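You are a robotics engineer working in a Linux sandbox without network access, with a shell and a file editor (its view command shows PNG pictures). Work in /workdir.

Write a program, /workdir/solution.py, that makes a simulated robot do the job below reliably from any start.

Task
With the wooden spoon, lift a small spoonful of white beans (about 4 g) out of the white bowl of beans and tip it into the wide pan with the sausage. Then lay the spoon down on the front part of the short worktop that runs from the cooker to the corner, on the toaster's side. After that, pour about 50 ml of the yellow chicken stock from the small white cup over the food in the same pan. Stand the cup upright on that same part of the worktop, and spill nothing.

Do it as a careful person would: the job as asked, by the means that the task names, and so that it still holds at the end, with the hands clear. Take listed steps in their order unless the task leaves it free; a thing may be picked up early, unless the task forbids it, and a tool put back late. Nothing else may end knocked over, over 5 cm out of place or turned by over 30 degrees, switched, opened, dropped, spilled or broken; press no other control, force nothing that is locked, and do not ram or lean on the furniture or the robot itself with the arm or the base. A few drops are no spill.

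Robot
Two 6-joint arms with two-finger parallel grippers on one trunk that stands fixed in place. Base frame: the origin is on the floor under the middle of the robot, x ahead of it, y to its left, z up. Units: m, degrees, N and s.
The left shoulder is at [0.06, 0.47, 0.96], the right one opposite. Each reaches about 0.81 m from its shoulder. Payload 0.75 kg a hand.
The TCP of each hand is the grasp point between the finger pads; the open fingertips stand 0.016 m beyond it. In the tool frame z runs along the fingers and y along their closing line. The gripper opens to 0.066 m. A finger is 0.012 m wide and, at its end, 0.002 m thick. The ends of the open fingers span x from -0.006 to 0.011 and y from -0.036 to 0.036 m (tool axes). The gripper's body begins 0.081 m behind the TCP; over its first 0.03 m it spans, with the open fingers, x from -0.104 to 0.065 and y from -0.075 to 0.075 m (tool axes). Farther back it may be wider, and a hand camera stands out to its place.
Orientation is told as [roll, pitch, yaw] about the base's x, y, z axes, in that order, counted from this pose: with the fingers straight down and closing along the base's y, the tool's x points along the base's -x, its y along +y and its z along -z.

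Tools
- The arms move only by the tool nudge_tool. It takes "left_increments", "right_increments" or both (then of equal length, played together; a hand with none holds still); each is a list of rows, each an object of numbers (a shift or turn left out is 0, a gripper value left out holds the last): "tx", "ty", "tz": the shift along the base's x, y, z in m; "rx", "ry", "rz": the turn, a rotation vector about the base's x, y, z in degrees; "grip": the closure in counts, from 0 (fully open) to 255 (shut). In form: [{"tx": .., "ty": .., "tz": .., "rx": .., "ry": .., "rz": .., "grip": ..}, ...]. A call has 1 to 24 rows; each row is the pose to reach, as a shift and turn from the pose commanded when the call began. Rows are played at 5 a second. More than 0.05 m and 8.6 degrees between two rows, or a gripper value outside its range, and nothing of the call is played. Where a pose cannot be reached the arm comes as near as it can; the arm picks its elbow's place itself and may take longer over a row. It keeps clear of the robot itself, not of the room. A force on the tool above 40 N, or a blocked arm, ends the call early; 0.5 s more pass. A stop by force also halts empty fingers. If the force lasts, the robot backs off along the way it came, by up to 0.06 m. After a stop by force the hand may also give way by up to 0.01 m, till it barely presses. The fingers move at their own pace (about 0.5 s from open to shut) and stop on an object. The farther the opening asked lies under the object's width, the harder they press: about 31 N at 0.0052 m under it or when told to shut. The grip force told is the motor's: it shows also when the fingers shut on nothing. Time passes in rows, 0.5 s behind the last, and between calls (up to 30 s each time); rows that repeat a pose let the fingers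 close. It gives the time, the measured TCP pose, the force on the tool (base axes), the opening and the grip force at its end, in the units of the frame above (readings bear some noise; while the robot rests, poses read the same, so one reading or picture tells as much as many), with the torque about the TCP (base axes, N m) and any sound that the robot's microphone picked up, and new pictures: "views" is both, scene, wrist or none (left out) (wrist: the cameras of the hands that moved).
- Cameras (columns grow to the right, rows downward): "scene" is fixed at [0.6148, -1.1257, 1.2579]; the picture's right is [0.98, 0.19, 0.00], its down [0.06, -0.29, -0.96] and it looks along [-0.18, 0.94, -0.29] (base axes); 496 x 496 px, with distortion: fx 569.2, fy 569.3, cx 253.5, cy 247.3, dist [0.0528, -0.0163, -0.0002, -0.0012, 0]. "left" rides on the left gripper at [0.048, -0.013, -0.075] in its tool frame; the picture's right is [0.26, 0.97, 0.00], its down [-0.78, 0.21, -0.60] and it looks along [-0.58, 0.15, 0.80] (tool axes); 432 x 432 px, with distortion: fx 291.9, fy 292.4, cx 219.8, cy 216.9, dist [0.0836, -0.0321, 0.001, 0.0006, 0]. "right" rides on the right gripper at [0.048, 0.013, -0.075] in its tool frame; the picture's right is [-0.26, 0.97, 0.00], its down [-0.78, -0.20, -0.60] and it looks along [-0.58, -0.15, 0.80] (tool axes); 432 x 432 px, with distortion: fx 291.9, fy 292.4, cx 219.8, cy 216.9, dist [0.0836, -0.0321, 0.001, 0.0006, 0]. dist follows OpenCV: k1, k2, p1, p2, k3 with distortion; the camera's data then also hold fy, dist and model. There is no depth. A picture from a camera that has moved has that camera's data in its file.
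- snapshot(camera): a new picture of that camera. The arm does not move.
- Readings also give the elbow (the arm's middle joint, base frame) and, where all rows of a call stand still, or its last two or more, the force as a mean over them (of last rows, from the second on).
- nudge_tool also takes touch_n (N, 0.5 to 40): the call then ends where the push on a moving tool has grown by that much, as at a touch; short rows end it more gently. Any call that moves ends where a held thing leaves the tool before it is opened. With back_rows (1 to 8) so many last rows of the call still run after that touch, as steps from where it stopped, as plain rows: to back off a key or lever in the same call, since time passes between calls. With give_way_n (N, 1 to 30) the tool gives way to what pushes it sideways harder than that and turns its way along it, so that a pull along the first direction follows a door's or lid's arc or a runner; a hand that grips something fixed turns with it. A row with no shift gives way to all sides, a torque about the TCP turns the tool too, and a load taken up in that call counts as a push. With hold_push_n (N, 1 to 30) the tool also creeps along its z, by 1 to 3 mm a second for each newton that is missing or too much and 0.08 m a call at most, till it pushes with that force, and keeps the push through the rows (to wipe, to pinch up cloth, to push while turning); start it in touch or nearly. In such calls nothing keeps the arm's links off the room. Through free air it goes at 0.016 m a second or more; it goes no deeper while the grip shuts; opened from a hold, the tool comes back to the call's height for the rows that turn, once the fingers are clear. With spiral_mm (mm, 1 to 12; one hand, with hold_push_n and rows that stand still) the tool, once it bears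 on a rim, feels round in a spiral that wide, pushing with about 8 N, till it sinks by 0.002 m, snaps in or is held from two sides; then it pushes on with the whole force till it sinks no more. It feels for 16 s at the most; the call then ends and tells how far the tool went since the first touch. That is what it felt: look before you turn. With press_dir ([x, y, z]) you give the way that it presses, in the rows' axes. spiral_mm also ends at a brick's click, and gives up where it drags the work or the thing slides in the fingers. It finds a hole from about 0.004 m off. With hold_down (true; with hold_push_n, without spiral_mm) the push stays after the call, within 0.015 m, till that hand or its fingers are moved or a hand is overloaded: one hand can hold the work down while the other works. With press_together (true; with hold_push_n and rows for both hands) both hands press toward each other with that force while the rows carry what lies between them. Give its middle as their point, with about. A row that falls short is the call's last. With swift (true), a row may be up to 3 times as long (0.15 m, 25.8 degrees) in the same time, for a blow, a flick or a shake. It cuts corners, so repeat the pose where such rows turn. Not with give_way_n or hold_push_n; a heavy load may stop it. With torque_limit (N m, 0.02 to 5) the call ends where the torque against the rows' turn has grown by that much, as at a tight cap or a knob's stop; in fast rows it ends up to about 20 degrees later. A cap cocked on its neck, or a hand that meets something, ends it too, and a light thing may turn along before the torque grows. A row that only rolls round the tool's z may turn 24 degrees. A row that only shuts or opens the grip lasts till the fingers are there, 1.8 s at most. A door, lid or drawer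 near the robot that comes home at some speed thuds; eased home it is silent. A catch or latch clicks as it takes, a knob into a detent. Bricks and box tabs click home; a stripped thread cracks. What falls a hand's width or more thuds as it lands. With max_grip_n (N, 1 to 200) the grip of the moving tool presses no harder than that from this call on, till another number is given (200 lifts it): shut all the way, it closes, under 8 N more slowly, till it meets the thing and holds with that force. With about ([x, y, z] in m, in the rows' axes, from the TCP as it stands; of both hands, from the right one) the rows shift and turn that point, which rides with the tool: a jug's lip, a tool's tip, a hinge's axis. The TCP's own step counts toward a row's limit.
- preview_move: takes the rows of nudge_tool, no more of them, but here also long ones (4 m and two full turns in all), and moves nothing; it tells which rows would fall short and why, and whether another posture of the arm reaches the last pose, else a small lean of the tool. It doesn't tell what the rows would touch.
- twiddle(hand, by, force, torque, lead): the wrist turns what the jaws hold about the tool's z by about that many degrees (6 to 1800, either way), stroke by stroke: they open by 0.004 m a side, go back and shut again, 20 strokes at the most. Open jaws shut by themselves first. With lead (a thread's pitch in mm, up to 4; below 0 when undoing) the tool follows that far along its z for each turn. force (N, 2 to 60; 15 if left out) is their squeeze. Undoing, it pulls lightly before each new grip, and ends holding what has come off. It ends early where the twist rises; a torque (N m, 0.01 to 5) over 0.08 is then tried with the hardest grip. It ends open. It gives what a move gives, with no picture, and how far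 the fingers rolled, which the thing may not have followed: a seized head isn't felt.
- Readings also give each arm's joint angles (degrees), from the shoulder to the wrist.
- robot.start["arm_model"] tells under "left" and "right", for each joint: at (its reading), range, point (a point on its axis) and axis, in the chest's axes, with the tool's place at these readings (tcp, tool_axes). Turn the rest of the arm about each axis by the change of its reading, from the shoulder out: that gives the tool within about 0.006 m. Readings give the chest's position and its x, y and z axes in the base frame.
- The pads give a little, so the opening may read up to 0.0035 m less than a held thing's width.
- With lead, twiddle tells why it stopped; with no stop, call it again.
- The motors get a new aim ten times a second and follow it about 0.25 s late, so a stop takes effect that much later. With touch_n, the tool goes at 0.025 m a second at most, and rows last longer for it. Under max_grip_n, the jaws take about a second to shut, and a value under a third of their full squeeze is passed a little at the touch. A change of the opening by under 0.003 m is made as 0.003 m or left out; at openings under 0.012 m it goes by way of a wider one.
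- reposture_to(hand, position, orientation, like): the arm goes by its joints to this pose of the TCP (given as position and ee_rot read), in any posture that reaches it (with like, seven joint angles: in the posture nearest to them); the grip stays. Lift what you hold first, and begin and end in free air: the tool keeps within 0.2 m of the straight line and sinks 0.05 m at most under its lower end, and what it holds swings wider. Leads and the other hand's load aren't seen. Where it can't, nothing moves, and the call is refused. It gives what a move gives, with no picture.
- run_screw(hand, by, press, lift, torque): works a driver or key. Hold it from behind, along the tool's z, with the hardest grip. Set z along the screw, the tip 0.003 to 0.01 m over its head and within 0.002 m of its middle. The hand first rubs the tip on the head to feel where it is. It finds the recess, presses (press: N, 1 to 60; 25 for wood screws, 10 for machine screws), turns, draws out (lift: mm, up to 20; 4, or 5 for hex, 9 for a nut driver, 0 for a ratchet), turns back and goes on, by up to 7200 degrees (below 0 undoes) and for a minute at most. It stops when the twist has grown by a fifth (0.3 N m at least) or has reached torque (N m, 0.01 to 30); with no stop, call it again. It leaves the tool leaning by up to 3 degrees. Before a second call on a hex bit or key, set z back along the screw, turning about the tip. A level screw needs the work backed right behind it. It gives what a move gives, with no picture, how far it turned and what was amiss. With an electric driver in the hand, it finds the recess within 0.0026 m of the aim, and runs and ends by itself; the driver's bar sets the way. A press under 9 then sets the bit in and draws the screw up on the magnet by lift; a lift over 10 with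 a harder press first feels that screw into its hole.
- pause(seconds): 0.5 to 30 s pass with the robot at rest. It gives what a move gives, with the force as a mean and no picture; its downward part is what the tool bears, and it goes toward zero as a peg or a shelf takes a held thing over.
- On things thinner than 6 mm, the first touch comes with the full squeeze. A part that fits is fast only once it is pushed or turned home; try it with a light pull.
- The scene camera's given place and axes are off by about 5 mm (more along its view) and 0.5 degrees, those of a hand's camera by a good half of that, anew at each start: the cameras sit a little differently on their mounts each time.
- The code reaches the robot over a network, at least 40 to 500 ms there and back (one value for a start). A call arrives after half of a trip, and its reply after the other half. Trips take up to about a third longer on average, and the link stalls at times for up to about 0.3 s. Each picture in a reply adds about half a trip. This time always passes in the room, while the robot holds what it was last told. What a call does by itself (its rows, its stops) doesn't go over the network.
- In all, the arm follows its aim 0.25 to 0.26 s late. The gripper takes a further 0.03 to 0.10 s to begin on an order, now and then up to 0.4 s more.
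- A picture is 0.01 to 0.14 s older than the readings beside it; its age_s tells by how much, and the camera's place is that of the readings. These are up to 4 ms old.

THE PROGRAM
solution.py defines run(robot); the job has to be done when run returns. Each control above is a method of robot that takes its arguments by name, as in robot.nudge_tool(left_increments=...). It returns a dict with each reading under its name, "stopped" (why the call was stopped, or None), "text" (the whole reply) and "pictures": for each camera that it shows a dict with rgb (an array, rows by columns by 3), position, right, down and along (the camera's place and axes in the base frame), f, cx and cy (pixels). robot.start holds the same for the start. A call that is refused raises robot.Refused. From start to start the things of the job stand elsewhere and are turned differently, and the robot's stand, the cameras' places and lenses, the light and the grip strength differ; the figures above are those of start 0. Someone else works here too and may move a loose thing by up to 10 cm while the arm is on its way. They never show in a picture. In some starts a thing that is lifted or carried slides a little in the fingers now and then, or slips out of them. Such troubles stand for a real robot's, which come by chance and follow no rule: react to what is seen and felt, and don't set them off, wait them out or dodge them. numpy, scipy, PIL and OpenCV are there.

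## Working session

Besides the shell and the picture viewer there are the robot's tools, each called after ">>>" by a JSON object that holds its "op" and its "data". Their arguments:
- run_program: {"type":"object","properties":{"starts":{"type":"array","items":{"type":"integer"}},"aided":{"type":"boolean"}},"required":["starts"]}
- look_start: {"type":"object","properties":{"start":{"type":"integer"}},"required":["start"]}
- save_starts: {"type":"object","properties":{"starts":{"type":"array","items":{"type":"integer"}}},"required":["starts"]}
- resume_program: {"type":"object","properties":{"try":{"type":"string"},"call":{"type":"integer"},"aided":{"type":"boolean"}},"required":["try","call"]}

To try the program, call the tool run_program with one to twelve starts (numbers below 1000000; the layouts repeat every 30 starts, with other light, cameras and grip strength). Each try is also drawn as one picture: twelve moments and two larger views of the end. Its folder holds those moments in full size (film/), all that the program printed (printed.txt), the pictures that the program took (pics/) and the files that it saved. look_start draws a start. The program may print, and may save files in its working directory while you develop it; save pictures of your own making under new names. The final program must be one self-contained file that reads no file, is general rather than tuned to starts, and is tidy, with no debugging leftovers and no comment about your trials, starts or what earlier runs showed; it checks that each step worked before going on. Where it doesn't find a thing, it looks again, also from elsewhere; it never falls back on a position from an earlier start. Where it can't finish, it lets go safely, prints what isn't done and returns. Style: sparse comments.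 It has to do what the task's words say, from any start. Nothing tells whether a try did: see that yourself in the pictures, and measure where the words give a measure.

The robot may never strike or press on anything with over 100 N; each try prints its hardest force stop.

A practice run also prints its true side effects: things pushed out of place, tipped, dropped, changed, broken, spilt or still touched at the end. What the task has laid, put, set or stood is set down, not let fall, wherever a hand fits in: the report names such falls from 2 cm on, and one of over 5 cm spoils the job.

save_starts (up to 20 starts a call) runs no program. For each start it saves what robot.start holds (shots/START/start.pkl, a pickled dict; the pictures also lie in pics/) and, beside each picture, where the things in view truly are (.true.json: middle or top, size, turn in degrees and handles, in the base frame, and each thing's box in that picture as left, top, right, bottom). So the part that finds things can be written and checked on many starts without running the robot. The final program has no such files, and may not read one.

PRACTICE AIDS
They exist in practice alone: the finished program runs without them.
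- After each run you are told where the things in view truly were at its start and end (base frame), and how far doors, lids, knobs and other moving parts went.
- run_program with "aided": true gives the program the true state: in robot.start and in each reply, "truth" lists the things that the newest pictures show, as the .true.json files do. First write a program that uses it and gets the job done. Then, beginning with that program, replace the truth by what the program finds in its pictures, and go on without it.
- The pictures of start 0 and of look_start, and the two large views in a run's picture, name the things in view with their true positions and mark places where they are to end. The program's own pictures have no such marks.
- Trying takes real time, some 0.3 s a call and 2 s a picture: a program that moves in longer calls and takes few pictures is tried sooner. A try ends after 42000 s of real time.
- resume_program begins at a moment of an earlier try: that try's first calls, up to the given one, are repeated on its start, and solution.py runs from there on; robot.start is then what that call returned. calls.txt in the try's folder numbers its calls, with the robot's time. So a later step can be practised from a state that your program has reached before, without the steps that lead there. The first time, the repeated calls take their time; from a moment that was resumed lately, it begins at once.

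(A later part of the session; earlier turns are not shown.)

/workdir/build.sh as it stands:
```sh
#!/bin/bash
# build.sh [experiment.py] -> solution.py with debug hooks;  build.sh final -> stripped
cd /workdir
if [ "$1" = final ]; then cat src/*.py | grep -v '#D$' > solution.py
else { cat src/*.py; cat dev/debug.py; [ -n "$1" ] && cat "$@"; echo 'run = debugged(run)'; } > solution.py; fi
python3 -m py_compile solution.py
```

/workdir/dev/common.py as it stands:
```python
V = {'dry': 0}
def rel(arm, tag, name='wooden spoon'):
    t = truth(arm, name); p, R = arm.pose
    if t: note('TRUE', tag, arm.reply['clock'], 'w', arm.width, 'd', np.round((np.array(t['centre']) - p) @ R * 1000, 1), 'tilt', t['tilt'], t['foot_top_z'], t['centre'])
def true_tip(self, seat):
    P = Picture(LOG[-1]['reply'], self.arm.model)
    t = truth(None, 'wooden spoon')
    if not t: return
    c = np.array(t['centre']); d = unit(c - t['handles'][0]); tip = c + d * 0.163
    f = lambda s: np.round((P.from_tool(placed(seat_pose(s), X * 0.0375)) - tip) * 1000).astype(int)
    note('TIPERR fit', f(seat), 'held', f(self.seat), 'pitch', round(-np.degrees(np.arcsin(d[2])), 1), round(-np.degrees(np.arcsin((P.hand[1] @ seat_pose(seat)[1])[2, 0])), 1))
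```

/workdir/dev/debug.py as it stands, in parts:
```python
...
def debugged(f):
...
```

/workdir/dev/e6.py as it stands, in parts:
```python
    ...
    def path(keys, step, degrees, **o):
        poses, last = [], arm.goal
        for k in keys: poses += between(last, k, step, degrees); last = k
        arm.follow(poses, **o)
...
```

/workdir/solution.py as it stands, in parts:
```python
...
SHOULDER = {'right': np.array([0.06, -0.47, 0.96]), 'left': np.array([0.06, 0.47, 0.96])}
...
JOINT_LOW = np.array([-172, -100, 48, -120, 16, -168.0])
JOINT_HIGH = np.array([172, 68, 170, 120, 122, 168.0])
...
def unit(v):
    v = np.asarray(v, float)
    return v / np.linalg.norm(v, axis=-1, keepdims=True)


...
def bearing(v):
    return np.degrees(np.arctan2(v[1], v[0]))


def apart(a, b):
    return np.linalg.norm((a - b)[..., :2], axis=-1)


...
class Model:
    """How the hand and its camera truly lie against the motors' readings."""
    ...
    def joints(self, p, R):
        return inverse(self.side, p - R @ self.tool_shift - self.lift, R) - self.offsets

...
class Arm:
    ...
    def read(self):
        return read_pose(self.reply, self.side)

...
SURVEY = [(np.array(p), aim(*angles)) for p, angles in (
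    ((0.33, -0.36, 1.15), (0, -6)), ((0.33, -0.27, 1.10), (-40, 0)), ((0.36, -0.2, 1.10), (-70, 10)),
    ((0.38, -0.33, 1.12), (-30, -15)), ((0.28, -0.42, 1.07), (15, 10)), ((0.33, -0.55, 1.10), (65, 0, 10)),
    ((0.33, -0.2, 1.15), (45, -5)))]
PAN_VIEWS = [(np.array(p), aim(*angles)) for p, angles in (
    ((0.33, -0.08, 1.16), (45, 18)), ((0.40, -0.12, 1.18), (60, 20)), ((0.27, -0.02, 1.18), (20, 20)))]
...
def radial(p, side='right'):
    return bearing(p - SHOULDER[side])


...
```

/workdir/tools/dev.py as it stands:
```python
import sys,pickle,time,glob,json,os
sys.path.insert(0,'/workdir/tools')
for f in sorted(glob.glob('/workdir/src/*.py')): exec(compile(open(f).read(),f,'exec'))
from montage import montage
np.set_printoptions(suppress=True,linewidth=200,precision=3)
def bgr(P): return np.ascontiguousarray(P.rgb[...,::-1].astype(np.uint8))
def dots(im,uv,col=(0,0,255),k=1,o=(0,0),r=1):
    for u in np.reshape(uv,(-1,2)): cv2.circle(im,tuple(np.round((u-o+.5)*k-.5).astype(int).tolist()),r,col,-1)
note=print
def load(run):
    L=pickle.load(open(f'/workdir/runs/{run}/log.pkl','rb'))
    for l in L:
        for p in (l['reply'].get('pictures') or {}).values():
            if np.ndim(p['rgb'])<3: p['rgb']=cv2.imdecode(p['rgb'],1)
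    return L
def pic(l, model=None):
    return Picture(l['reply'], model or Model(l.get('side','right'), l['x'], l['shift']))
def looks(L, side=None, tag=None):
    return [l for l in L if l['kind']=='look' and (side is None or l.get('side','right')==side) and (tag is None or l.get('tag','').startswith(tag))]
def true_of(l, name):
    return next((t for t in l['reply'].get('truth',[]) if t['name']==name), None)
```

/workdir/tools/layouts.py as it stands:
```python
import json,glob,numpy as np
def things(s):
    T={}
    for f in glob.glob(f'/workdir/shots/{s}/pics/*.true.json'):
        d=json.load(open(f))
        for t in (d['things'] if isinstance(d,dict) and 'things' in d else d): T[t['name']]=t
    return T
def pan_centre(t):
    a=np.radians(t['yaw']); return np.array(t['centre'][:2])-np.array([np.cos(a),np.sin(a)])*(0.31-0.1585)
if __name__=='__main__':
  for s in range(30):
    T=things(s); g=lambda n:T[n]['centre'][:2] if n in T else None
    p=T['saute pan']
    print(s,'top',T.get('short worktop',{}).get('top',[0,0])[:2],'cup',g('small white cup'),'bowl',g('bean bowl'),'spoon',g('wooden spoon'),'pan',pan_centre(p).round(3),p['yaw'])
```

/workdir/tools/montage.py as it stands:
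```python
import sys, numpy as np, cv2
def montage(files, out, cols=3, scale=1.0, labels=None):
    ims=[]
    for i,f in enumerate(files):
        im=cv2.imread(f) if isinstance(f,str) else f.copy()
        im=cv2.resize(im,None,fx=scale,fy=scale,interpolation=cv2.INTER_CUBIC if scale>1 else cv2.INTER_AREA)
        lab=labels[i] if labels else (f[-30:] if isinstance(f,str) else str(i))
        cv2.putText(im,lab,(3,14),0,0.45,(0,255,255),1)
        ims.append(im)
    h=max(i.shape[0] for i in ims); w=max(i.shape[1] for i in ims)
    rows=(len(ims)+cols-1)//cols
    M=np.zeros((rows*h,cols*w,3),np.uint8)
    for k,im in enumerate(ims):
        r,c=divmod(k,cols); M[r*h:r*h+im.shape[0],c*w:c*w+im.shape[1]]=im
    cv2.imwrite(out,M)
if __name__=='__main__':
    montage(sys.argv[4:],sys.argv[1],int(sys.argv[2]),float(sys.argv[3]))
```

```bash
cd /workdir && cat src/26_room.py src/30_arm.py src/70_run.py; cat tools/dry.py
```

```text
# ---------------------------------------------------------------- keeping clear

def box(xs, ys, zs):
    return np.stack(np.meshgrid(xs, ys, zs), -1).reshape(-1, 3)


BODY = np.vstack([box((-0.027, 0.027), np.linspace(-0.077, 0.077, 9), (-0.081, -0.111)),
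                  box((-0.11, -0.06), (-0.025, 0.025), (-0.1, -0.155)),
                  box((0.035, 0.067), (-0.005, 0.033), (-0.07, -0.11)),
                  box((-0.03, 0.03), (-0.03, 0.03), np.linspace(-0.13, -0.23, 5))])


def hand_shape(opening):
    """Points that wrap the hand, in the tool frame."""
    return np.vstack([BODY] + [box((-0.006 - 0.15 * back, 0.011 + 0.1 * back),
                                   np.array([-1, 1]) * (opening / 2 + 0.003 + 0.3 * back), 0.016 - back)
                               for back in np.linspace(0, 0.09, 7)])


def placed(pose, points):
    return pose[0] + points @ pose[1].T


class Room:
    """The worktop's edges, the line behind which it is crowded, and where things were last seen."""

    def __init__(self, front, side):
        self.front, self.side, self.back = front, side, front + 0.275
        self.bowl = self.cup = self.spoon = self.pan = None

    def on_front(self, p):
        return 0.03 < p[0] - self.front < 0.3 and 0.03 < self.side - p[1] < 0.48

    def solids(self, points):
        """For each thing: its name, how far the points lie beside it, and its height."""
        x, y, _ = points.T
        yield 'back', np.maximum(self.back - x, y - self.side + 0.04), 1.11
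        yield 'robot', apart(points, SHOULDER['right']) - 0.07, 1.3
        if self.bowl is not None:
            yield 'bowl', apart(points, self.bowl) - BOWL_RADIUS, TOP + BOWL_HEIGHT
        if self.cup is not None:
            yield 'cup', apart(points, self.cup) - CUP_RADIUS, TOP + CUP_HEIGHT
        if self.spoon is not None:
            head, way = self.spoon
            along = np.clip((points - head) @ way, HEAD_LENGTH / 2 - SPOON_LENGTH, 0.012)
            half = np.where(along > -0.02, HEAD_WIDTH / 2, 0.007)
            yield 'spoon', apart(points, head + along[:, None] * way) - half, head[2] + 0.004
        if self.pan is not None:
            r = apart(points, self.pan)
            sector = 0.82 * np.abs(y - self.pan[1]) - 0.57 * np.abs(x - self.pan[0])
            yield 'pan', r - PAN_RADIUS, FOOD_TOP
            yield 'pan', np.abs(r - PAN_RADIUS + 0.003) - 0.008, PAN_RIM
            yield 'pan', np.max([PAN_RADIUS - r, r - 0.47, sector], 0), np.interp(r, (0.16, 0.3), (0.995, 1.02))

    def sunk(self, points, margin, skip=()):
        """How far the points have to rise to stay the margin clear of all things but those named."""
        return max((height + margin - points[:, 2])[beside < margin].max(initial=-1.0)
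                   for name, beside, height in self.solids(points) if name not in skip)


# ---------------------------------------------------------------- moving

OPEN, SHUT = 0, 255
FRICTION = np.array([0.15, 0.85, 0.45, 0.2, 0.2, 0.1])


def counts_for(opening):
    return round(SHUT * (1 - opening / 0.066))


def between(a, b, step=0.03, degrees=6.0):
    """Poses on the straight way from a to b, without a."""
    shift, w = b[0] - a[0], rotvec(b[1] @ a[1].T)
    n = int(np.ceil(max(1, np.linalg.norm(shift) / step, np.linalg.norm(w) / degrees)))
    return [(a[0] + shift * k / n, spin(w * k / n) @ a[1]) for k in range(1, n + 1)]


def raised(pose, by):
    return pose[0] + Z * by, pose[1]


def backed(pose, by):
    return pose[0] - pose[1][:, 2] * by, pose[1]


class Arm:
    """An arm, moved in true poses."""

    def __init__(self, robot, side):
        self.robot, self.side, self.reply, self.model = robot, side, robot.start, Model(side)
        self.lead, self.trim = np.zeros(6), np.zeros(6)
        self.home, self.holds = self.read, None
        self.start_anew()

    def start_anew(self):
        self.order = self.read
        self.aimed = inverse(self.side, *self.order)

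    @property
    def read(self):
        return read_pose(self.reply, self.side)

    @property
    def pose(self):
        return self.model.true(*self.read)

    @property
    def goal(self):
        return self.model.true(*forward(self.side, self.aimed))

    @property
    def width(self):
        return self.reply[self.side + '_width']

    def follow(self, poses, grip=(), free=True, **touch):
        """Play the poses as rows, leading the joints by their friction and sag."""
        if not self.model.reaches(*poses, spare=-4):
            raise Trouble('a pose is out of reach')
        orders, last = [], self.order
        for pose in poses:
            q = self.model.joints(*pose)
            self.lead = np.clip(self.lead + 2 * (q - self.aimed), -FRICTION, FRICTION)
            self.aimed = q
            orders += between(last, forward(self.side, q + self.lead + self.trim), 0.048, 8.4)
            last = orders[-1]
        for first in range(0, len(orders), 24):
            part = orders[first:first + 24]
            rows = [dict(zip(('tx', 'ty', 'tz', 'rx', 'ry', 'rz'),
                             np.r_[p - self.order[0], rotvec(R @ self.order[1].T)].tolist())) for p, R in part]
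            for row, counts in zip(rows, np.ravel(grip)):
                row['grip'] = int(counts)
            self.reply = self.robot.nudge_tool(**{self.side + '_increments': rows}, **touch)
            self.order = part[-1]
            log('move', self.reply, side=self.side, aimed=self.aimed, order=self.order, x=self.model.x, shift=self.model.camera_shift)  #D
            stopped = self.reply['stopped'] or ('out of reach' in self.reply['text'] and 'the arm fell short')
            if stopped:
                note('stopped:', self.reply['stopped'], [s for s in self.reply['text'].split('\n') if 'reach' in s])  #D
                self.start_anew()
                if touch:
                    return
                raise (Lost if 'left the tool' in stopped else Trouble)(stopped)
        if free:
            self.trim = np.clip(self.trim + 0.7 * (self.aimed - inverse(self.side, *self.read)), -3, 3)
        note('   err', np.round((self.pose[0] - self.goal[0]) * 1000, 1), np.round(rotvec(self.pose[1] @ self.goal[1].T), 1), self.reply[self.side + '_wrist_force'], self.width)  #D

    def go(self, *poses, step=0.03, degrees=6.0, **options):
        """Move through the poses in straight lines."""
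        poses = [self.goal, *poses]
        self.follow([p for a, b in zip(poses, poses[1:]) for p in between(a, b, step, degrees)], **options)

    def swing(self, pose, **options):
        """Move to the pose joint by joint, well above everything."""
        start, end = self.aimed, self.model.joints(*pose)
        if np.allclose(start, end, atol=0.3) and not options:
            return
        n = max(len(between(self.goal, pose, 0.036, 7.0)), int(np.abs(end - start).max() / 7))
        self.follow([self.model.true(*forward(self.side, q)) for q in np.linspace(start, end, n + 1)[1:]], **options)

    def carry(self, pose, clear, pace=1.0):
        """Move a load smoothly round the shoulder to the pose, in as low a bow as leaves each pose clear."""
        start, base = self.goal, SHOULDER[self.side]
        a, b = (backed(end, HAND)[0] - base for end in (start, pose))
        sweep, reach = bearing(b) - bearing(a), max(np.linalg.norm(a), np.linalg.norm(b), 0.555)
        b, short = turn(Z, -sweep) @ b, rotvec(turn(Z, -sweep) @ pose[1] @ start[1].T)
        turns = [short, short - 360 * unit(short)] if np.linalg.norm(short) > 150 else [short]
        for bow, tuck, lag, w in product(np.arange(0, 0.13, 0.02), (0, 0.04, 0.08, 0.12), (1, 0.5, 2), turns):
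            span = apart(start[0], pose[0]) + abs(start[0] - pose[0])[2] + 2 * bow + tuck
            poses, n = [], int(max(span / 0.02, np.linalg.norm(w) / 4 * max(lag, 1 / lag)) / pace)
            for s in 0.5 - 0.5 * np.cos(np.linspace(0, np.pi, n + 4)[1:]):
                wrist = a + (b - a) * s + (Z * bow - level(bearing(a)) * tuck) * np.sin(np.pi * s)
                wrist[:2] *= min(1, np.sqrt(max(reach ** 2 - wrist[2] ** 2, 0.01)) / np.hypot(*wrist[:2]))
                R = turn(Z, sweep * s) @ spin(w * s ** lag) @ start[1]
                poses.append(backed((base + turn(Z, sweep * s) @ wrist, R), -HAND))
            if self.model.reaches(*poses, spare=-2) and all(map(clear, poses)):
                return self.follow(poses)
        raise Trouble('there is no free way to carry the load')

    def rise(self):
        """Go straight up, over the things on the worktop."""
        p, R = self.goal
        self.go((at_height(p, max(p[2], TOP + 0.13)), R), step=0.02)

    def go_home(self):
        self.swing(self.model.true(*self.home))

    def settle(self, within=0.001, tries=4):
        """Trim the order till the readings show the hand at its goal."""
        for _ in range(tries):
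            (p, R), goal = self.pose, self.goal
            if np.linalg.norm(p - goal[0]) < within and np.linalg.norm(rotvec(R @ goal[1].T)) < 600 * within:
                break
            self.follow([goal])

    def set_grip(self, counts):
        self.follow([self.goal] * 3, grip=counts, free=False)
        return self.width

    def let_go(self, counts):
        """Ease the fingers off what they hold, then open them to these counts."""
        steps = [counts_for(self.width + more) for more in (-0.001, 0.0025, 0.006, 0.0095)]
        self.follow([self.goal] * 10, grip=np.repeat([*steps, counts], 2), free=False)

    def sight(self, distance, ahead):
        """The point in the tool frame that the camera shows so far off, so far ahead of the fingers' way."""
        eye = np.array([0.05, 0.013 if self.side == 'right' else -0.013, -0.073])
        return eye + unit([-ahead, -7.7 * eye[1], 1]) * distance

    def gaze(self, target, heading, distance, lean=0, ahead=0.45):
        """The steepest pose in reach that shows the target, by default between the open fingertips."""
        for R in (aim(heading, lean + more) for more in range(0, 75, 3)):
            pose = target - R @ self.sight(distance, ahead), R
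            if self.model.reaches(pose):
                return pose
        raise Trouble('no view of the place is in reach')

    def look(self):
        shot = self.robot.snapshot(camera=self.side)
        log('look', {**self.reply, **shot}, side=self.side, x=self.model.x, shift=self.model.camera_shift)  #D
        return Picture({**self.reply, 'pictures': shot['pictures']}, self.model)


def persist(arm, step):
    """Do the step; after a slip or another setback, begin it again from how things then stand."""
    for tries_left in range(4, -1, -1):
        try:
            return step()
        except Trouble as trouble:
            note('SETBACK', trouble, [(f.name, f.lineno) for f in traceback.extract_tb(trouble.__traceback__)][1:])  #D
            if isinstance(trouble, Lost):
                arm.holds = None
                arm.set_grip(OPEN if arm.width > 0.02 else counts_for(0.024))
            if not tries_left:
                raise
            arm.rise()


def run(robot):
    cook = Cook(robot)
    note('V', V)  #D
    steps = ['tip the beans into the pan', 'lay the spoon down', 'pour the stock', 'stand the cup on the worktop']
    try:
        cook.survey()
        beans, broth = Beans(cook), Stock(cook)
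        for step in (beans.serve, beans.put_away, broth.serve, broth.put_away):
            persist(cook.arm, step)
            steps.pop(0)
        print(f'{beans.served} beans and {broth.poured:.0f} ml of stock went into the pan.')
    except (Trouble, robot.Refused) as trouble:
        note(traceback.format_exc())  #D
        print(f'Not done: {", ".join(steps)} ({trouble}).')
    try:
        if cook.arm.holds:
            cook.arm.holds.set_down()
        cook.arm.rise()
        cook.arm.go_home()
        cook.helper.go_home()
    except (Trouble, robot.Refused) as trouble:
        print(f'Not done: bring the hands clear ({trouble}).')
"""dry.py [-m] LAYOUTS : run solution.py against a kinematic mock, perception stubbed by the truth"""
import sys, os, io, re, traceback, pickle, multiprocessing as mp
sys.path.insert(0,'/workdir/tools')
from layouts import things
import numpy as np
def one(arg):
    s, seed = arg
    os.makedirs(f'/tmp/dry/{s}_{seed}',exist_ok=True); os.chdir(f'/tmp/dry/{s}_{seed}')
    G={'__name__':'sol'}; exec(compile(open('/workdir/solution.py').read().replace('run = debugged(run)',''),'solution.py','exec'),G)
    import cv2; cv2.setNumThreads(1)
    g=type('g',(),{k:staticmethod(v) if callable(v) and not isinstance(v,type) else v for k,v in G.items() if not k.startswith('__')})
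    T=things(s); rng=np.random.default_rng(seed*100+s); TOP=g.TOP
    start=pickle.load(open(f'/workdir/shots/{s}/start.pkl','rb'))
    sp=T['wooden spoon']; c=np.array(sp['centre']); way=g.unit((c-sp['handles'][0])*[1,1,0])
    p=T['saute pan']; c2=np.array(p['centre']); d=g.unit((np.array(p['handles'][0])-c2)*[1,1,0])
    ph=T.get('phone'); front=(T['short worktop']['top'][0]-0.17) if 'short worktop' in T else (0.35 if s in(16,19) else 0.30); side=(T['short worktop']['top'][1]+0.255) if 'short worktop' in T else -0.135
    W=dict(spoon=(g.at_height(c+way*0.1255,TOP+0.011),way),bowl=g.at_height(T['bean bowl']['centre'],TOP),cup=g.at_height(T['small white cup']['centre'],TOP),pan=g.at_height(c2-d*0.111,0.944))
    def room(skip=None):
        r=g.Room(front,side)
        for k,v in W.items(): setattr(r,k,None if k==skip else v)
        return r
    if seed:
        k=['spoon','bowl','cup','pan'][seed%4]
        for _ in range(500):
            sh=g.level(rng.uniform(0,360))*rng.uniform(0.04,0.1)
            if k=='spoon': new=(W[k][0]+sh,way); pts=new[0]+np.vstack([np.outer(np.linspace(-.29,.03,20),way),g.ring(np.zeros(3),0.026,8)])
            else: new=W[k]+sh; pts=g.ring(new,{'bowl':.073,'cup':.025,'pan':.157}[k],24)
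            if k=='pan':
                if new[1]-0.157>side and new[0]-0.157>front-0.03: W[k]=new; break
            elif room(k).sunk(np.vstack([pts,g.middle(new)]),0.008)<=0 and pts[:,0].min()>front and pts[:,1].max()<side: W[k]=new; break
    off=np.r_[rng.normal(0,[.5,.6,2.5,1,2.5]),0,0,rng.normal(0,[.003,.002,.003,.004])]
    class Robot:
        class Refused(Exception): pass
        def __init__(s): s.start=start; s.r={k:v for k,v in start.items()}; s.worst=(-1,None); s.rows=0; s.calls=0; s.held=None
        def nudge_tool(s,**k):
            side='right' if 'right_increments' in k else 'left'; rows=k[side+'_increments']; assert 1<=len(rows)<=24
            p0,R0=g.read_pose(s.r,side); last=np.zeros(6); s.r=dict(s.r); s.calls+=1
            for r in rows:
                v=np.array([r[n] for n in('tx','ty','tz','rx','ry','rz')]); s.rows+=1
                assert np.linalg.norm((v-last)[:3])<=0.05 and np.linalg.norm(g.rotvec(g.spin(v[3:])@g.spin(last[3:]).T))<=8.6,'row too long'; last=v
                if 'grip' in r:
                    w=0.066*(1-r['grip']/255); tp=M[side].true(p0,R0)[0]
                    if r['grip']>230 and side=='right':
                        s.held=s.held or ('cup' if g.apart(tp,W['cup'])<0.03 else 'spoon'); w=0.043 if s.held=='cup' else 0.006 if tp[2]>0.95 else 0.009
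                    elif side=='right' and s.held and (w>0.03 or s.held=='cup'):
                        if s.held=='cup': W['cup']=g.at_height(g.placed(M[side].true(p0,R0),g.GRIP_POINT),TOP)
                        else: R=M[side].true(p0,R0)[1]; wy=g.unit(-R[:,0]*[1,1,0]); W['spoon']=(g.at_height(tp+wy*0.11,TOP+0.011),wy)
                        s.held=None
                    s.r[side+'_width']=w
                pose=M[side].true(p0+v[:3],g.spin(v[3:])@R0)
                if s.held=='cup' and side=='right' and abs(pose[1][2,1])>0.3: S['poured']=True
                sk=room(s.held).sunk(g.placed(pose,g.hand_shape(s.r[side+'_width'])),0.0,['spoon'] if pose[0][2]<0.945 else ['bowl'] if g.apart(pose[0],W['bowl'])<0.045 else [])
                if sk>s.worst[0]: s.worst=(round(float(sk),3),[f.name for f in traceback.extract_stack() if f.filename=='solution.py'][1:-1])
            s.r[side+'_position']=(p0+v[:3]).tolist(); s.r[side+'_ee_rot']=g.Rotation.from_matrix(g.spin(v[3:])@R0@g.DOWN.T).as_euler('xyz',degrees=True).tolist()
            s.r.update(stopped=None,text='',truth=[]); return s.r
        def snapshot(s,camera):
            s.calls+=1; p,R=g.read_pose(s.r,camera); p0,R0=g.read_pose(start,camera); l=dict(start['pictures'][camera]); D=R@R0.T
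            l['position']=p+D@(np.array(l['position'])-p0)
            for k in('right','down','along'): l[k]=D@l[k]
            return {'pictures':{camera:l}}
        def pause(s,seconds): return s.r
    M={'right':g.Model('right',off),'left':g.Model('left')}; S={}; R=Robot()
    def visible(P,pt): u=P.project(pt); return (u>15).all() and (u<417).all()
    for k in W: G['FINDERS'][k]=lambda P,t,k=k: W[k] if visible(P,g.middle(W[k])) else None
    G.update(calibrate_joints=lambda *a:(M['right'],8),calibrate_fingers=lambda p,m:m,find_edges=lambda *a:(front,side),
        headroom=lambda *a:0.049 if S.get('poured') else 0.015, fit_china=lambda P,gs,shape,*a:(W['cup' if shape is G['CUP_SHAPE'] else 'bowl'],0.8),
        fit_hold=lambda P,h,*a:(np.array(h,float),0.7),fit_seat=lambda P,t,h,*a:(np.array(h,float),0.7),bean_level=lambda *a:0.955,find_pan=lambda *a:W['pan'],log=lambda *a,**k:None,tag=lambda *a,**k:None,print=lambda *a,**k:print(*a,**k) if k else out.append(' '.join(map(str,a))))
    if os.path.exists('/workdir/tools/dry_stubs.py'): exec(open('/workdir/tools/dry_stubs.py').read(),{**globals(),**locals()})
    G['note']('WORLD',{k:np.round((g.middle(v) if k!='spoon' else v[0])[:2]-[front,side],3).tolist() for k,v in W.items()},round(front,3),round(side,3))
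    out=[]; G['FRICTION'][:]=0
    try: G['run'](R); res='ok'
    except Exception as e: res=repr(e)+' '+str([(f.name,f.lineno) for f in traceback.extract_tb(e.__traceback__)][2:])
    notes=open('notes.txt').read() if os.path.exists('notes.txt') else ''
    return s,seed,res,R.worst,R.rows,R.calls,notes,out
if __name__=='__main__':
    seeds=eval(sys.argv[2]) if len(sys.argv)>2 else [0]; pat=sys.argv[3] if len(sys.argv)>3 else None
    with mp.Pool() as pool: Rs=pool.map(one,[(s,k) for k in seeds for s in eval(sys.argv[1])],1)
    bad=0; groups={}
    for s,seed,res,worst,rows,calls,notes,out in Rs:
        extra=[re.sub(r'np.float64\(([^)]*)\)',r'\1',l) for l in notes.split('\n') if pat and re.search(pat,l)]
        extra=[re.sub(r'(\.\d{3})\d+',r'\1',l[l.index(']')+2:]) for l in extra]
        extra=list(dict.fromkeys(extra))
        fail=res!='ok' or worst[0]>0 or any('not done' in o.lower() for o in out); bad+=fail
        if fail or extra: groups.setdefault(' '.join(map(str,[res[:250],worst if worst[0]>0 else '',[o[:200] for o in out if 'not done' in o.lower()] or '',*extra])),[]).append(f'{s}' + (f'.{seed}' if seed else ''))
    for k,v in list(groups.items())[:32]: print(','.join(v),k)
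    print(len(Rs),'runs',bad,'bad; rows',np.mean([r[4] for r in Rs]).round(),'calls',np.mean([r[5] for r in Rs]).round())
```

```bash
cd /workdir && cat src/60_stock.py; cat tools/dry_stubs.py; cat tools/ed.py; nproc
```

```text
class Stock(Chore):
    """Pouring from the cup."""

    WANTED, SLACK, LAG = 50, 8, 2.5  # ml; the lag has not yet run out when the cup comes up again
    CARRY = 1.012
    # The grip is low, so that a cup that slides down still has wall between the fingers.
    HOLDS = [np.array([0, 0, (lean - 55) * 0.0003, lean, 0]) for lean in (55, 48, 40, 30)]
    HEIGHTS = 0.002, -0.012, -0.026, -0.04, -0.054
    LEAST_LEAN = 42  # a steeper hand cannot pour, but can fetch the cup to a freer place
    SHAPE = np.vstack([ring(Z * h, CUP_RADIUS, 16) for h in (0.002, 0.036, CUP_HEIGHT)])

    def __init__(self, cook):
        super().__init__(cook)
        self.hold = self.seen_hold = self.depth = self.stand = None
        self.poured, self.tipped, self.made_out = 0, False, True

    def hand_for(self, foot, R, hold=None):
        """The hand's pose that puts the cup at the foot with these axes."""
        at, axes = hold_pose(self.hold if hold is None else hold)
        return foot - R @ axes.T @ at, R @ axes.T

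    def points(self, pose):
        return placed(pose, np.vstack([hand_shape(0.045), placed(hold_pose(self.hold), self.SHAPE)]))

    def approach(self, foot, heading, hold):
        """Poses from the hover down to the grip."""
        grip = self.hand_for(foot, turn(Z, heading), hold)
        hover = backed(grip, 0.08)[0] + Z * 0.02, aim(heading, hold[3] - 22)
        return [hover, *between(hover, backed(grip, 0.035), 0.03, 10), grip]

    def stance(self, feet, holds):
        """The place, heading and hold that leave the hand the most room."""
        hand, model = hand_shape(0.066), self.arm.model
        for margin, leans in ((0.02, 1), (0.012, 2), (0.008, 4), (0.004, 4), (0.001, 4)):
            for hold, foot, aside in product(holds[:leans], feet, sorted(range(-120, 121, 8), key=lambda a: abs(a + 28))):
                poses = self.approach(foot, radial(foot) + aside, hold)
                lifted = raised(poses[-1], self.CARRY - TOP)
                if (all(self.room.sunk(placed(pose, hand), margin, ['cup']) <= 0 for pose in poses[::-1])
                        and model.reaches(*poses, lifted, raised(poses[0], 0.02), spare=4)):
                    note('stance', margin, foot, aside, hold)  #D
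                    return foot, radial(foot) + aside, hold
        raise Trouble('there is no room for the hand at the cup')

    def gauge(self):
        """Look steeply into the standing cup for how far the stock stands under its rim."""
        arm, room = self.arm, self.room
        for aside, lean in ((-10, 3), (20, -3), (-25, -6), (45, 0), (0, -6)):
            arm.swing(arm.gaze(room.cup + Z * 0.06, radial(room.cup) + aside, 0.18, lean, 0.33), grip=OPEN)
            picture = arm.look()
            foot, seen = fit_china(picture, room.cup, CUP_SHAPE, 0.015)
            depth = headroom(picture, foot) if seen > 0.3 else None
            tag('gauge', cup=room.cup); note('GAUGE', foot, seen, depth)  #D
            if depth is not None:
                gone = millilitres(depth - (self.depth or depth))
                if self.tipped:
                    self.poured += gone
                elif gone > 3:
                    print(f'About {gone:.0f} ml of stock were spilt.')
                room.cup, self.depth, self.tipped = foot, depth, False
                note('RESULT', self.poured)  #D
                return
            if seen < 0.5:
                self.cook.watch('cup')
        raise Trouble('the stock in the cup is not to be seen')

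    def close_on(self, heading, hold):
        """Shut the fingers if the cup is seen between them; tells whether they have it."""
        arm = self.arm
        found, seen = fit_hold(arm.look(), hold, (0.012, 0.007, 0.008, 1.5, 0.75))
        tag('straddle'); note('straddle', found, seen); rel(arm, 'open', 'small white cup')  #D
        if seen < 0.48:
            return False
        if np.abs(found[:2]).max() > 0.004:
            arm.go((arm.pose[0] + turn(Z, heading) @ [*found[:2], 0], arm.goal[1]))
        if not 0.036 < arm.set_grip(SHUT) < 0.05:
            return False
        self.seen_hold, seen = fit_hold(arm.look(), hold, (0.01, 0.0024, 0.007, 3, 1.5))
        tag('held'); note('hold', self.seen_hold, seen); rel(arm, 'held', 'small white cup')  #D
        p, R = arm.pose
        self.hold = np.r_[self.seen_hold[:2], TOP + GRIP_HEIGHT - (p + R @ GRIP_POINT)[2], np.degrees(np.arccos(-R[2, 2])), 0]
        note('   HOLD', self.hold)  #D
        return True

    def take(self):
        """Grip the standing cup from the side and lift it."""
        arm, room = self.arm, self.room
        for least in (0.35, 0.3, 0.25, 0.2, 0.15):
            room.back = max(room.back, room.cup[0] + 0.05)
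            foot, heading, hold = self.stance([room.cup], self.HOLDS)
            hover, *inward, grip = self.approach(foot, heading, hold)
            arm.swing(raised(hover, 0.02), grip=OPEN)
            arm.go(hover)
            arm.settle(0.003, 2)
            found, seen = fit_china(arm.look(), foot, CUP_SHAPE, 0.006)
            tag('hover', cup=foot); note('hover', found - foot, seen)  #D
            if seen > least and apart(found, foot) < 0.003 / least:
                arm.go(*inward, step=0.02)
                arm.go(grip, step=0.012)
                arm.settle(0.002, 3)
                if self.close_on(heading, hold):
                    arm.holds, room.cup, self.stand = self, None, (foot, heading)
                    return self.lift()
                arm.set_grip(OPEN)
                arm.go(*inward[::-1], hover, step=0.02)
            arm.go(raised(hover, 0.02))
            self.cook.watch('cup')
        raise Trouble('the cup could not be gripped')

    def check_hold(self):
        """Look how the cup sits in the fingers; tells whether it has slid."""
        hold, seen = fit_hold(self.arm.look(), self.seen_hold, (0.012, 0.0004, 0.007, 18, 0.75), self.HEIGHTS)
        tag('held'); note('hold', hold, seen); rel(self.arm, 'held', 'small white cup')  #D
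        if self.arm.width < 0.02:
            raise Lost('the cup left the fingers')
        change = (hold - self.seen_hold) * [1, 0, 1, 1, 0]
        self.made_out = seen > 0.48
        slid = self.made_out and (np.abs(change) > [0.004, 1, 0.004, 4, 1]).any()
        if slid:
            self.hold, self.seen_hold = self.hold + change, hold
        return slid

    def sits_firmly(self):
        """Whether the fingers have the cup's middle, well away from the lip."""
        return self.made_out and abs(self.hold[0]) < 0.014 and abs(self.hold[2]) < 0.018

    def lift(self):
        """Raise the cup slowly and a little at a time, for as long as it is seen to sit firmly."""
        for stages in range(5, 0, -1):
            top = self.upright()
            self.arm.go(raised(top, (self.arm.goal[0][2] - top[0][2]) * (1 - 1 / stages)), step=0.004)
            self.check_hold()
            if not self.sits_firmly():
                return
        self.stand = None

    def tilted(self, plan, tilt):
        """The hand's pose with the cup tilted so far and its lip as low over the food as is safe."""
        spot, heading, way = plan
        tip = turn(np.cross(Z, way), tilt)
        foot, R = at_height(spot, 0.985) - tip @ (way * CUP_RADIUS + Z * CUP_HEIGHT), tip @ turn(Z, heading)
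        pose = self.hand_for(foot, R)
        return raised(pose, max(0, self.room.sunk(self.points(pose), 0.011)) + 0.005)

    def plan_pour(self, final):
        """The spot, the hand's heading and the way to tip that keep the lip low and near the pan's middle."""
        pan, plans = self.room.pan, []
        out = radial(pan)
        for (heading, way), aside in product(((-10, -85), (-20, -80), (-30, -80), (-40, -85), (-50, -85)), (-0.02, 0, 0.02, 0.04)):
            for back in np.arange(0, 0.116, 0.005):
                plan = pan - level(out) * back + level(out + 90) * aside, out + heading, level(out + way)
                poses = []
                for tilt in (final, 50, 35, 20, 0):
                    poses.append(self.tilted(plan, tilt))
                    if not self.arm.model.reaches(poses[-1], spare=1):
                        break
                else:
                    if not self.arm.model.reaches(self.above(plan), spare=0):
                        continue
                    plans.append((np.mean([p[2] for p, _ in poses[:3]]) + 0.3 * apart(plan[0], pan), plan))
                    break
        if not plans:
            raise Trouble('the pan is out of reach')
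        return min(plans, key=lambda plan: plan[0])[1]

    def upright(self, foot=None, heading=None):
        """The hand's pose with the cup upright at carrying height, by default where it is now."""
        foot = placed(self.arm.goal, hold_pose(self.hold)[0]) if foot is None else foot
        heading = bearing(self.arm.goal[1][:, 1]) - 90 if heading is None else heading
        return self.hand_for(at_height(foot, self.CARRY), turn(Z, heading))

    def above(self, plan):
        """The hand's pose with the cup upright over the spot, well above the pan's rim."""
        spot, heading, way = plan
        pose = self.upright(spot - way * CUP_RADIUS - level(radial(spot)) * 0.01, heading)
        return next(filter(self.arm.model.reaches, (raised(pose, by) for by in (0.035, 0.025, 0.015))), pose)

    def bring(self, final):
        """Carry the cup over the pan; tells the plan for pouring, or None if the cup needs a new grip."""
        for _ in range(5):
            if not (self.sits_firmly() and self.LEAST_LEAN < self.hold[3] < 70):
                break
            plan = self.plan_pour(final)
            self.carry(self.above(plan))
            if not any((self.cook.pan_moved(), self.check_hold())):
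                return plan
        return None

    def pour(self):
        """Tilt the cup over the food as far as leaves the wanted amount less in it."""
        arm = self.arm
        wanted = min(self.depth + (self.WANTED + self.LAG - self.poured) / millilitres(1), DEPTH - 0.001)
        final = brentq(lambda tilt: headroom_after(tilt) - wanted, 1, 89.9)
        onset = brentq(lambda tilt: headroom_after(tilt) - self.depth, 1, 89.9) - 6
        plan = self.bring(final)
        if plan is None:
            return
        note('PLAN', 'final', final, 'off', apart(plan[0], self.room.pan), 'heading', plan[1] - radial(self.room.pan), [round(placed(self.tilted(plan, t), hold_pose(self.hold)[0] + hold_pose(self.hold)[1] @ (turn(Z, -plan[1]) @ plan[2] * CUP_RADIUS + Z * CUP_HEIGHT))[2], 3) for t in (35, 50, final)])  #D
        if V['dry']: self.poured = 50; return  #D
        self.helper.go_home()
        arm.go(*(self.tilted(plan, tilt) for tilt in np.linspace(0, onset, 8)), step=0.012, degrees=5)
        if self.check_hold():
            arm.go(self.tilted(plan, onset), step=0.012, degrees=5)
        arm.settle(0.004, 1)
        self.tipped = True
        arm.go(*(self.tilted(plan, tilt) for tilt in np.r_[np.arange(onset, final, 4), final, final]))
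        self.check_hold()
        arm.go(*[self.tilted(plan, final)] * 2)
        rel(arm, 'final', 'small white cup')  #D
        top = self.above(plan)
        back = [(self.tilted(plan, final * (1 - s)), s) for s in np.linspace(0.1, 1, 10)]
        arm.go(*((p + (top[0] - back[-1][0][0]) * s, R) for (p, R), s in back), degrees=8)

    def plan_stand(self):
        """A free spot of the worktop's front part, and the hand's heading there."""
        room = self.room
        spots = Grid(room.front + 0.07, room.front + 0.24, room.side - 0.46, room.side - 0.07, 0.02).points(TOP).reshape(-1, 3)
        cost = apart(spots, np.array([room.front + 0.18, room.side - 0.11, 0])) + 0.1 * (apart(spots, SHOULDER['right']) > 0.525)
        spots = [s for s in spots[np.argsort(cost)] if room.sunk(ring(s, CUP_RADIUS, 16), 0.045) <= 0]
        return self.stance(spots[:40], [self.hold])[:2]

    def set_down(self):
        """Stand the cup on the worktop's front part, or straight back if it slid as it was lifted."""
        arm = self.arm
        self.check_hold()
        if self.stand is None:
            if not self.clear(arm.goal, 0.005) or arm.goal[0][2] < self.CARRY:
                arm.go(self.upright(), step=0.015)
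            stand = self.plan_stand()
            self.carry(self.upright(*stand), 1.4 if self.tipped else 1)
            self.stand = stand
            self.check_hold()
        (foot, heading), ceiling = self.stand, arm.goal[0][2] - 0.004
        for height in (0.012, 0.006, 0.006):
            p, R = self.hand_for(foot + Z * (height if self.made_out else 0.06), turn(Z, heading))
            arm.go((at_height(p, min(p[2], ceiling)), R), step=0.015)
            if not self.made_out or not self.check_hold():
                break
        hover, *inward, grip = self.approach(foot, heading, self.hold)
        by_touch = {'touch_n': 8} if arm.goal[0][2] > grip[0][2] + 0.016 else {}
        arm.go(raised(grip, min(-0.002, ceiling - grip[0][2])), step=0.004, free=False, **by_touch)
        rel(arm, 'down', 'small white cup')  #D
        arm.let_go(OPEN)
        rel(arm, 'free', 'small white cup')  #D
        arm.holds, self.room.cup, more = None, foot, max(0, arm.goal[0][2] - grip[0][2])
        arm.go(*(raised(pose, more) for pose in (*inward[::-1], hover, raised(hover, 0.02))), step=0.025)

    def serve(self):
        """Pour till the level in the cup, gauged while it stands, has dropped by the wanted amount."""
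        if self.arm.holds:
            self.set_down()
        self.cook.sight_pan()
        self.cook.watch('cup')
        self.gauge()
        for _ in range(6):
            if self.poured > self.WANTED - self.SLACK:
                return
            self.take()
            self.pour()
            self.set_down()
            self.gauge()
        raise Trouble('too little stock came out of the cup')

    def put_away(self):
        """See to it that the cup stands on the worktop's front part."""
        for _ in range(4):
            if self.arm.holds:
                self.set_down()
            if self.room.cup is None:
                self.cook.watch('cup')
            if self.room.on_front(self.room.cup):
                return
            self.take()
            self.set_down()
            self.gauge()
        raise Trouble('the cup does not stand in its place')
seq=[2,7,4,0,0,0]+[5,3]*40
G.update(true_tip=lambda *a:None, truth=lambda *a:{'centre':0}, rel=lambda *a,**k:None, find_spoon=lambda *a:W['spoon'], find_bowl=lambda *a:W['bowl'], find_dish=lambda *a:1, count_beans=lambda d,seq=seq:seq.pop(0))
G.update(handle_shift=lambda *a:None,food_shift=lambda *a:np.zeros(3))
if os.environ.get('NOCUP'): G['FINDERS']['cup']=lambda *a:None
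def sub(path, old, new):
    s=open(path).read(); assert s.count(old)==1,(path,old,s.count(old)); open(path,'w').write(s.replace(old,new))
def between(path, a, b, new):
    s=open(path).read(); i=s.index(a); j=s.index(b,i) if b else len(s); open(path,'w').write(s[:i]+new+s[j:])
import glob
C,F,H,N,U,R,A,J,B,S,M=[glob.glob(f'/workdir/src/{n}_*.py')[0] for n in (10,20,22,23,24,26,30,40,50,60,70)]
2
```

```bash
cd /workdir && cat /tmp/ev3.py; echo ------; cat /tmp/ev.py; echo -----; cat tools/finalcheck.py; echo ----; cat tools/fooddiff.py; ls runs | tail -15; ls sets
```

```text
__name__='x'
exec(open('/workdir/tools/replay.py').read())
N=[];note=lambda *a:N.append(a)
S=pickle.load(open('/workdir/sets/pans.pkl','rb')); R=[]
for s in S:
    m=model(s['run']); t=cal[s['run']][2]; mm=lambda v:np.round(v*1000).astype(int).tolist(); out=[]
    for f in s['pans']+s['survey'][7:]:
        P=Picture(fake(f),m); N[:]=[('',np.zeros(3),0)]; p=find_pan(P,t); out.append((mm(N[-1][1]-at_height(s['pan'],PAN_RIM)),round(float(N[-1][2]),2))); R.append((N[-1][2],N[-1][1],P,s['run'][9:]))
    print(s['run'][9:],*out)
R.sort(key=lambda r:r[0]); ims=[]
for g,p,P,n in R[:12]:
    im=bgr(P); dots(im,P.project(ring(p,PAN_RADIUS,45))); ims.append(im[:300])
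montage(ims,'/workdir/view/a.png',4,0.75,[f'{r[3]} {r[0]:.2f}' for r in R[:12]])
------
__name__='x'
exec(open('/workdir/tools/replay.py').read())
for run in cal:
    m=model(run); t=cal[run][2]; W=world(run); fs=rights(run)
    P=[Picture(fake(f),m) for f in fs[:8]]; e=np.array(find_edges(P,t))-[W['front'],W['side']]
    bowl=next(b for b in (find_bowl(p,t) for p in P) if b is not None); off=(bowl-W['T']['bean bowl']['centre'])[:2]
    pans=[f for f in fs if np.linalg.norm(np.array(json.load(open(f[:-3]+'json'))['position'])-[0.26,-0.113,1.215])<0.03][:2]
    found=[find_food(Picture(fake(f),m),t) for f in pans]
    mm=lambda v:np.round(v*1000).astype(int).tolist()
    print(run[:3]+run[9:],'off',mm(off),'edges',mm(e-off),'pan',[p if p is None else mm((p-W['pan'])[:2]-off) for p in found])
-----
import sys,glob,cv2,json,numpy as np,os
rows=[]
for run in [r for a in sys.argv[1:] for r in sorted(glob.glob(f'/workdir/runs/{a}*'))]:
    fs=sorted(glob.glob(run+'/pics/*_left.png')); js=[json.load(open(f[:-3]+'json')) for f in fs]
    over=[f for f,j in zip(fs,js) if j['down'][2]<0.2 and not f.endswith('000_left.png')]
    ims=[cv2.resize(cv2.imread(f)[105:265,125:285],(215,215),interpolation=cv2.INTER_CUBIC) for f in over[-2:]]
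    im=np.hstack(ims); txt=open(run+'/printed.txt').read().strip().split('\n')[-1][:8]
    cv2.putText(im,os.path.basename(run)[9:]+': '+txt,(3,16),0,0.55,(0,255,255),2); rows.append(im)
while len(rows)%3: rows.append(0*rows[0])
cv2.imwrite('/workdir/view/b.png',np.vstack([np.hstack(rows[i:i+3]) for i in range(0,len(rows),3)]))
----
import sys,glob,cv2,json,numpy as np,os
sys.path.insert(0,'/workdir/tools')
from montage import montage
ims=[];lab=[]
mode=sys.argv[1]
for run in [r for a in sys.argv[2:] for r in sorted(glob.glob(f'/workdir/runs/{a}*'))]:
    fs=sorted(glob.glob(run+'/pics/*_left.png'),key=lambda f:int(os.path.basename(f).split('_')[0]))[1:]
    over=[f for f in fs if json.load(open(f[:-3]+'json'))['down'][2]<0.2]
    a,b=[cv2.imread(f) for f in over[-2:]]
    sift=cv2.SIFT_create(); (ka,da),(kb,db)=[sift.detectAndCompute(i[:130,:260],None) for i in (a,b)]
    m=[x for x,y in cv2.BFMatcher().knnMatch(da,db,k=2) if x.distance<0.7*y.distance]
    H,_=cv2.estimateAffine2D(np.float32([ka[x.queryIdx].pt for x in m]),np.float32([kb[x.trainIdx].pt for x in m]),ransacReprojThreshold=1)
    a=cv2.warpAffine(a,H,(432,432)); d=np.clip(cv2.absdiff(a,b).astype(int)*3,0,255).astype(np.uint8)
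    k=255/np.percentile(b,99.5); a,b=[np.clip(i*k,0,255).astype(np.uint8) for i in (a,b)]
    part=[a,b,d] if mode=='a' else [d]
    ims+=[i[:220,:280] for i in part]; lab+=[os.path.basename(run)[9:]]*len(part)
montage(ims,'/workdir/view/a.png',3 if mode=='a' else 6,1.5 if mode=='a' else 0.8,lab)
035_start159
035_start160
036_start154
037_start161
037_start162
037_start163
037_start164
037_start165
037_start166
037_start167
037_start168
037_start169
037_start170
037_start171
037_start172
cal.pkl
dishes.pkl
gauges.pkl
hold_026_start0.pkl
hold_026_start10.pkl
hold_026_start14.pkl
hold_026_start2.pkl
hold_026_start22.pkl
hold_026_start3.pkl
hold_026_start7.pkl
hold_028_start0.pkl
hold_028_start10.pkl
hold_028_start3.pkl
hold_028_start31.pkl
hold_028_start36.pkl
hold_028_start45.pkl
hold_028_start46.pkl
hold_028_start53.pkl
hold_028_start58.pkl
hold_028_start9.pkl
hold_029_start0.pkl
hold_029_start10.pkl
hold_029_start36.pkl
hold_029_start45.pkl
hold_029_start46.pkl
hold_029_start49.pkl
hold_029_start67.pkl
hold_029_start84.pkl
hold_029_start85.pkl
hold_029_start9.pkl
hold_030_start120.pkl
hold_030_start121.pkl
hold_030_start122.pkl
hold_030_start135.pkl
hold_030_start136.pkl
hold_030_start143.pkl
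hold_030_start145.pkl
hold_030_start148.pkl
hold_031_start123.pkl
hold_031_start124.pkl
hold_031_start125.pkl
hold_031_start126.pkl
hold_031_start127.pkl
hold_031_start128.pkl
hold_031_start129.pkl
hold_031_start130.pkl
hold_031_start131.pkl
hold_031_start132.pkl
hold_031_start133.pkl
hold_031_start143.pkl
hold_032_start124.pkl
hold_032_start132.pkl
hold_032_start134.pkl
hold_032_start137.pkl
hold_032_start138.pkl
hold_032_start139.pkl
hold_032_start140.pkl
hold_032_start141.pkl
hold_032_start142.pkl
hold_032_start144.pkl
hold_032_start146.pkl
hold_032_start147.pkl
hold_033_start0.pkl
hold_033_start132.pkl
hold_033_start137.pkl
hold_033_start141.pkl
hold_033_start3.pkl
hold_033_start9.pkl
hold_034_start0.pkl
hold_034_start132.pkl
hold_034_start141.pkl
hold_034_start147.pkl
hold_034_start3.pkl
hold_034_start9.pkl
pans.pkl
seat_026_start0.pkl
seat_026_start10.pkl
seat_026_start14.pkl
seat_026_start2.pkl
seat_026_start22.pkl
seat_026_start3.pkl
seat_026_start7.pkl
seat_027_start14.pkl
seat_027_start22.pkl
seat_027_start34.pkl
seat_027_start9.pkl
seat_028_start0.pkl
seat_028_start10.pkl
seat_028_start3.pkl
seat_028_start31.pkl
seat_028_start45.pkl
seat_028_start46.pkl
seat_028_start53.pkl
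seat_028_start58.pkl
seat_028_start9.pkl
```

```bash
cd /workdir && ./build.sh dev/common.py && cat tools/replay.py && cat > /tmp/pv.py <<'EOF'
__name__='x'
exec(open('/workdir/solution.py').read().replace('run = debugged(run)',''))
import sys; sys.path.insert(0,'/workdir/tools')
from layouts import things
m=Model('right')
for n,L in (('pan',PAN_VIEWS),('survey',SURVEY)):
    for p,R in L:
        for sh in ((0,0.04) if n=='survey' else (0,)):
            q=m.joints(p+X*sh,R); print(n,p,sh,np.round(q).astype(int), round(min((q-JOINT_LOW).min(),(JOINT_HIGH-q).min()),1))
P=[]
for s in range(30):
    T=things(s); p=T['saute pan']; c2=np.array(p['centre']); d=unit((np.array(p['handles'][0])-c2)*[1,1,0]); c=c2-d*0.111; P.append([s,*c[:2],apart(c,SHOULDER['right']),radial(c),bearing(d)])
np.set_printoptions(suppress=True,precision=3,linewidth=150); P=np.array(P); print(P[np.argsort(P[:,3])])
EOF
python3 /tmp/pv.py
```

```text
exec(open('/workdir/tools/dev.py').read())
from layouts import things
note=lambda *a:None
MOUNT=np.array([0.05,0.0127,-0.0726]),spin([-25.69,-33.35,100.8])
def fake(f,width=0.0659):
    j=json.load(open(f[:-3]+'json')); j['rgb']=cv2.imread(f)[...,::-1].copy()
    R=Rotation.from_matrix(np.array([j['right'],j['down'],j['along']]).T).as_matrix()@MOUNT[1].T; p=np.array(j['position'])-R@MOUNT[0]
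    return {'pictures':{'right':j},'right_position':p,'right_ee_rot':Rotation.from_matrix(R@DOWN.T).as_euler('xyz',degrees=True),'right_width':width}
def rights(run): return sorted(glob.glob(f'/workdir/runs/{run}/pics/*_right.png'),key=lambda f:int(os.path.basename(f).split('_')[0]))
def one(run):
    cv2.setNumThreads(1); m=Model('right'); P=[Picture(fake(f),m) for f in rights(run)[:8]]; t=P[0].tint()
    m,n=calibrate_joints(P,t,calibrate_fingers(P,m)); return run,(m.x,m.camera_shift,t)
CAL='/workdir/sets/cal.pkl'; cal=pickle.load(open(CAL,'rb')) if os.path.exists(CAL) else {}
def model(run): return Model('right',*cal[run][:2])
def world(run):
    s=int(run.split('start')[1])%30; T=things(s); p=T['saute pan']; c=np.array(p['centre']); d=unit((np.array(p['handles'][0])-c)*[1,1,0])
    ph=T['phone']['centre'] if 'phone' in T else [T['short worktop']['top'][0]-0.095,T['short worktop']['top'][1]+1.085]
    return dict(pan=c-d*0.111,front=ph[0]-0.075,side=ph[1]-0.83,T=T)
if __name__=='__main__':
    import multiprocessing as mp
    todo=[os.path.basename(r) for a in sys.argv[1:] for r in sorted(glob.glob(f'/workdir/runs/{a}*')) if os.path.basename(r) not in cal]
    with mp.Pool(2) as pool: cal.update(pool.map(one,todo,1))
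    pickle.dump(cal,open(CAL,'wb'))
pan [ 0.33 -0.08  1.16] 0 [57 15 52 -4 95 11] 3.7
pan [ 0.4  -0.12  1.18] 0 [ 44  20  40   6 100 -14] -7.9
pan [ 0.27 -0.02  1.18] 0 [ 71  37  11 -18 118  41] -36.7
survey [ 0.33 -0.36  1.15] 0 [ 21  -7  81   2 112  21] 10.2
survey [ 0.33 -0.36  1.15] 0.04 [ 18   0  72   2 113  19] 9.0
survey [ 0.33 -0.27  1.1 ] 0 [37 -4 87  0 97 77] 25.0
survey [ 0.33 -0.27  1.1 ] 0.04 [33  2 80  0 98 73] 23.8
survey [ 0.36 -0.2   1.1 ] 0 [ 46  12  67  -9 105 114] 16.8
survey [ 0.36 -0.2   1.1 ] 0.04 [ 43  19  57 -10 108 110] 8.6
survey [ 0.38 -0.33  1.12] 0 [ 17   5  73  12 111  51] 10.5
survey [ 0.38 -0.33  1.12] 0.04 [ 16  14  61  12 115  50] 7.1
survey [ 0.28 -0.42  1.07] 0 [ 12 -32 118   0  84  -3] 38.0
survey [ 0.28 -0.42  1.07] 0.04 [ 10 -24 113   1  82  -5] 40.2
survey [ 0.33 -0.55  1.1 ] 0 [-17  -8  92   1 106 -82] 16.0
survey [ 0.33 -0.55  1.1 ] 0.04 [-15  -1  84   2 107 -80] 15.2
survey [ 0.33 -0.2   1.15] 0 [ 45  12  57   0 116   0] 6.0
survey [ 0.33 -0.2   1.15] 0.04 [ 41  19  46   0 120  -4] -2.3
[[   4.       0.426    0.012    0.605   52.817 -170.722]
 [  21.       0.381    0.05     0.611   58.313    0.   ]
 [   6.       0.375    0.066    0.621   59.571    5.906]
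 [  26.       0.453    0.034    0.639   52.088 -177.194]
 [  28.       0.416    0.08     0.655   57.129  174.958]
 [  20.       0.476    0.05     0.666   51.32    -0.843]
 [  22.       0.483    0.052    0.672   50.995  178.035]
 [   8.       0.478    0.064    0.678   51.952 -179.438]
 [  17.       0.419    0.106    0.679   58.086    0.281]
 [  14.       0.504    0.053    0.686   49.695 -153.812]
 [  11.       0.45     0.111    0.7     56.144 -178.315]
 [  29.       0.51     0.071    0.704   50.248 -177.474]
 [  10.       0.542    0.058    0.715   47.632 -177.754]
 [  18.       0.504    0.103    0.725   52.253 -153.812]
 [   5.       0.504    0.103    0.725   52.253 -153.812]
 [   9.       0.504    0.103    0.725   52.253 -153.812]
 [  27.       0.505    0.103    0.725   52.174 -153.935]
 [   3.       0.505    0.103    0.725   52.174 -153.935]
 [  12.       0.505    0.103    0.725   52.174 -153.935]
 [  13.       0.505    0.103    0.725   52.174 -153.935]
 [   2.       0.505    0.103    0.725   52.174 -153.935]
 [   1.       0.505    0.103    0.725   52.174 -153.935]
 [   7.       0.505    0.103    0.725   52.174 -153.935]
 [  15.       0.59     0.035    0.732   43.64  -175.795]
 [  19.       0.529    0.096    0.735   50.373  179.157]
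 [   0.       0.555    0.103    0.757   49.182 -153.935]
 [  23.       0.555    0.103    0.757   49.182 -153.935]
 [  16.       0.555    0.103    0.757   49.182 -153.935]
 [  25.       0.555    0.103    0.757   49.182 -153.935]
 [  24.       0.594    0.068    0.758   45.22  -171.275]]
```

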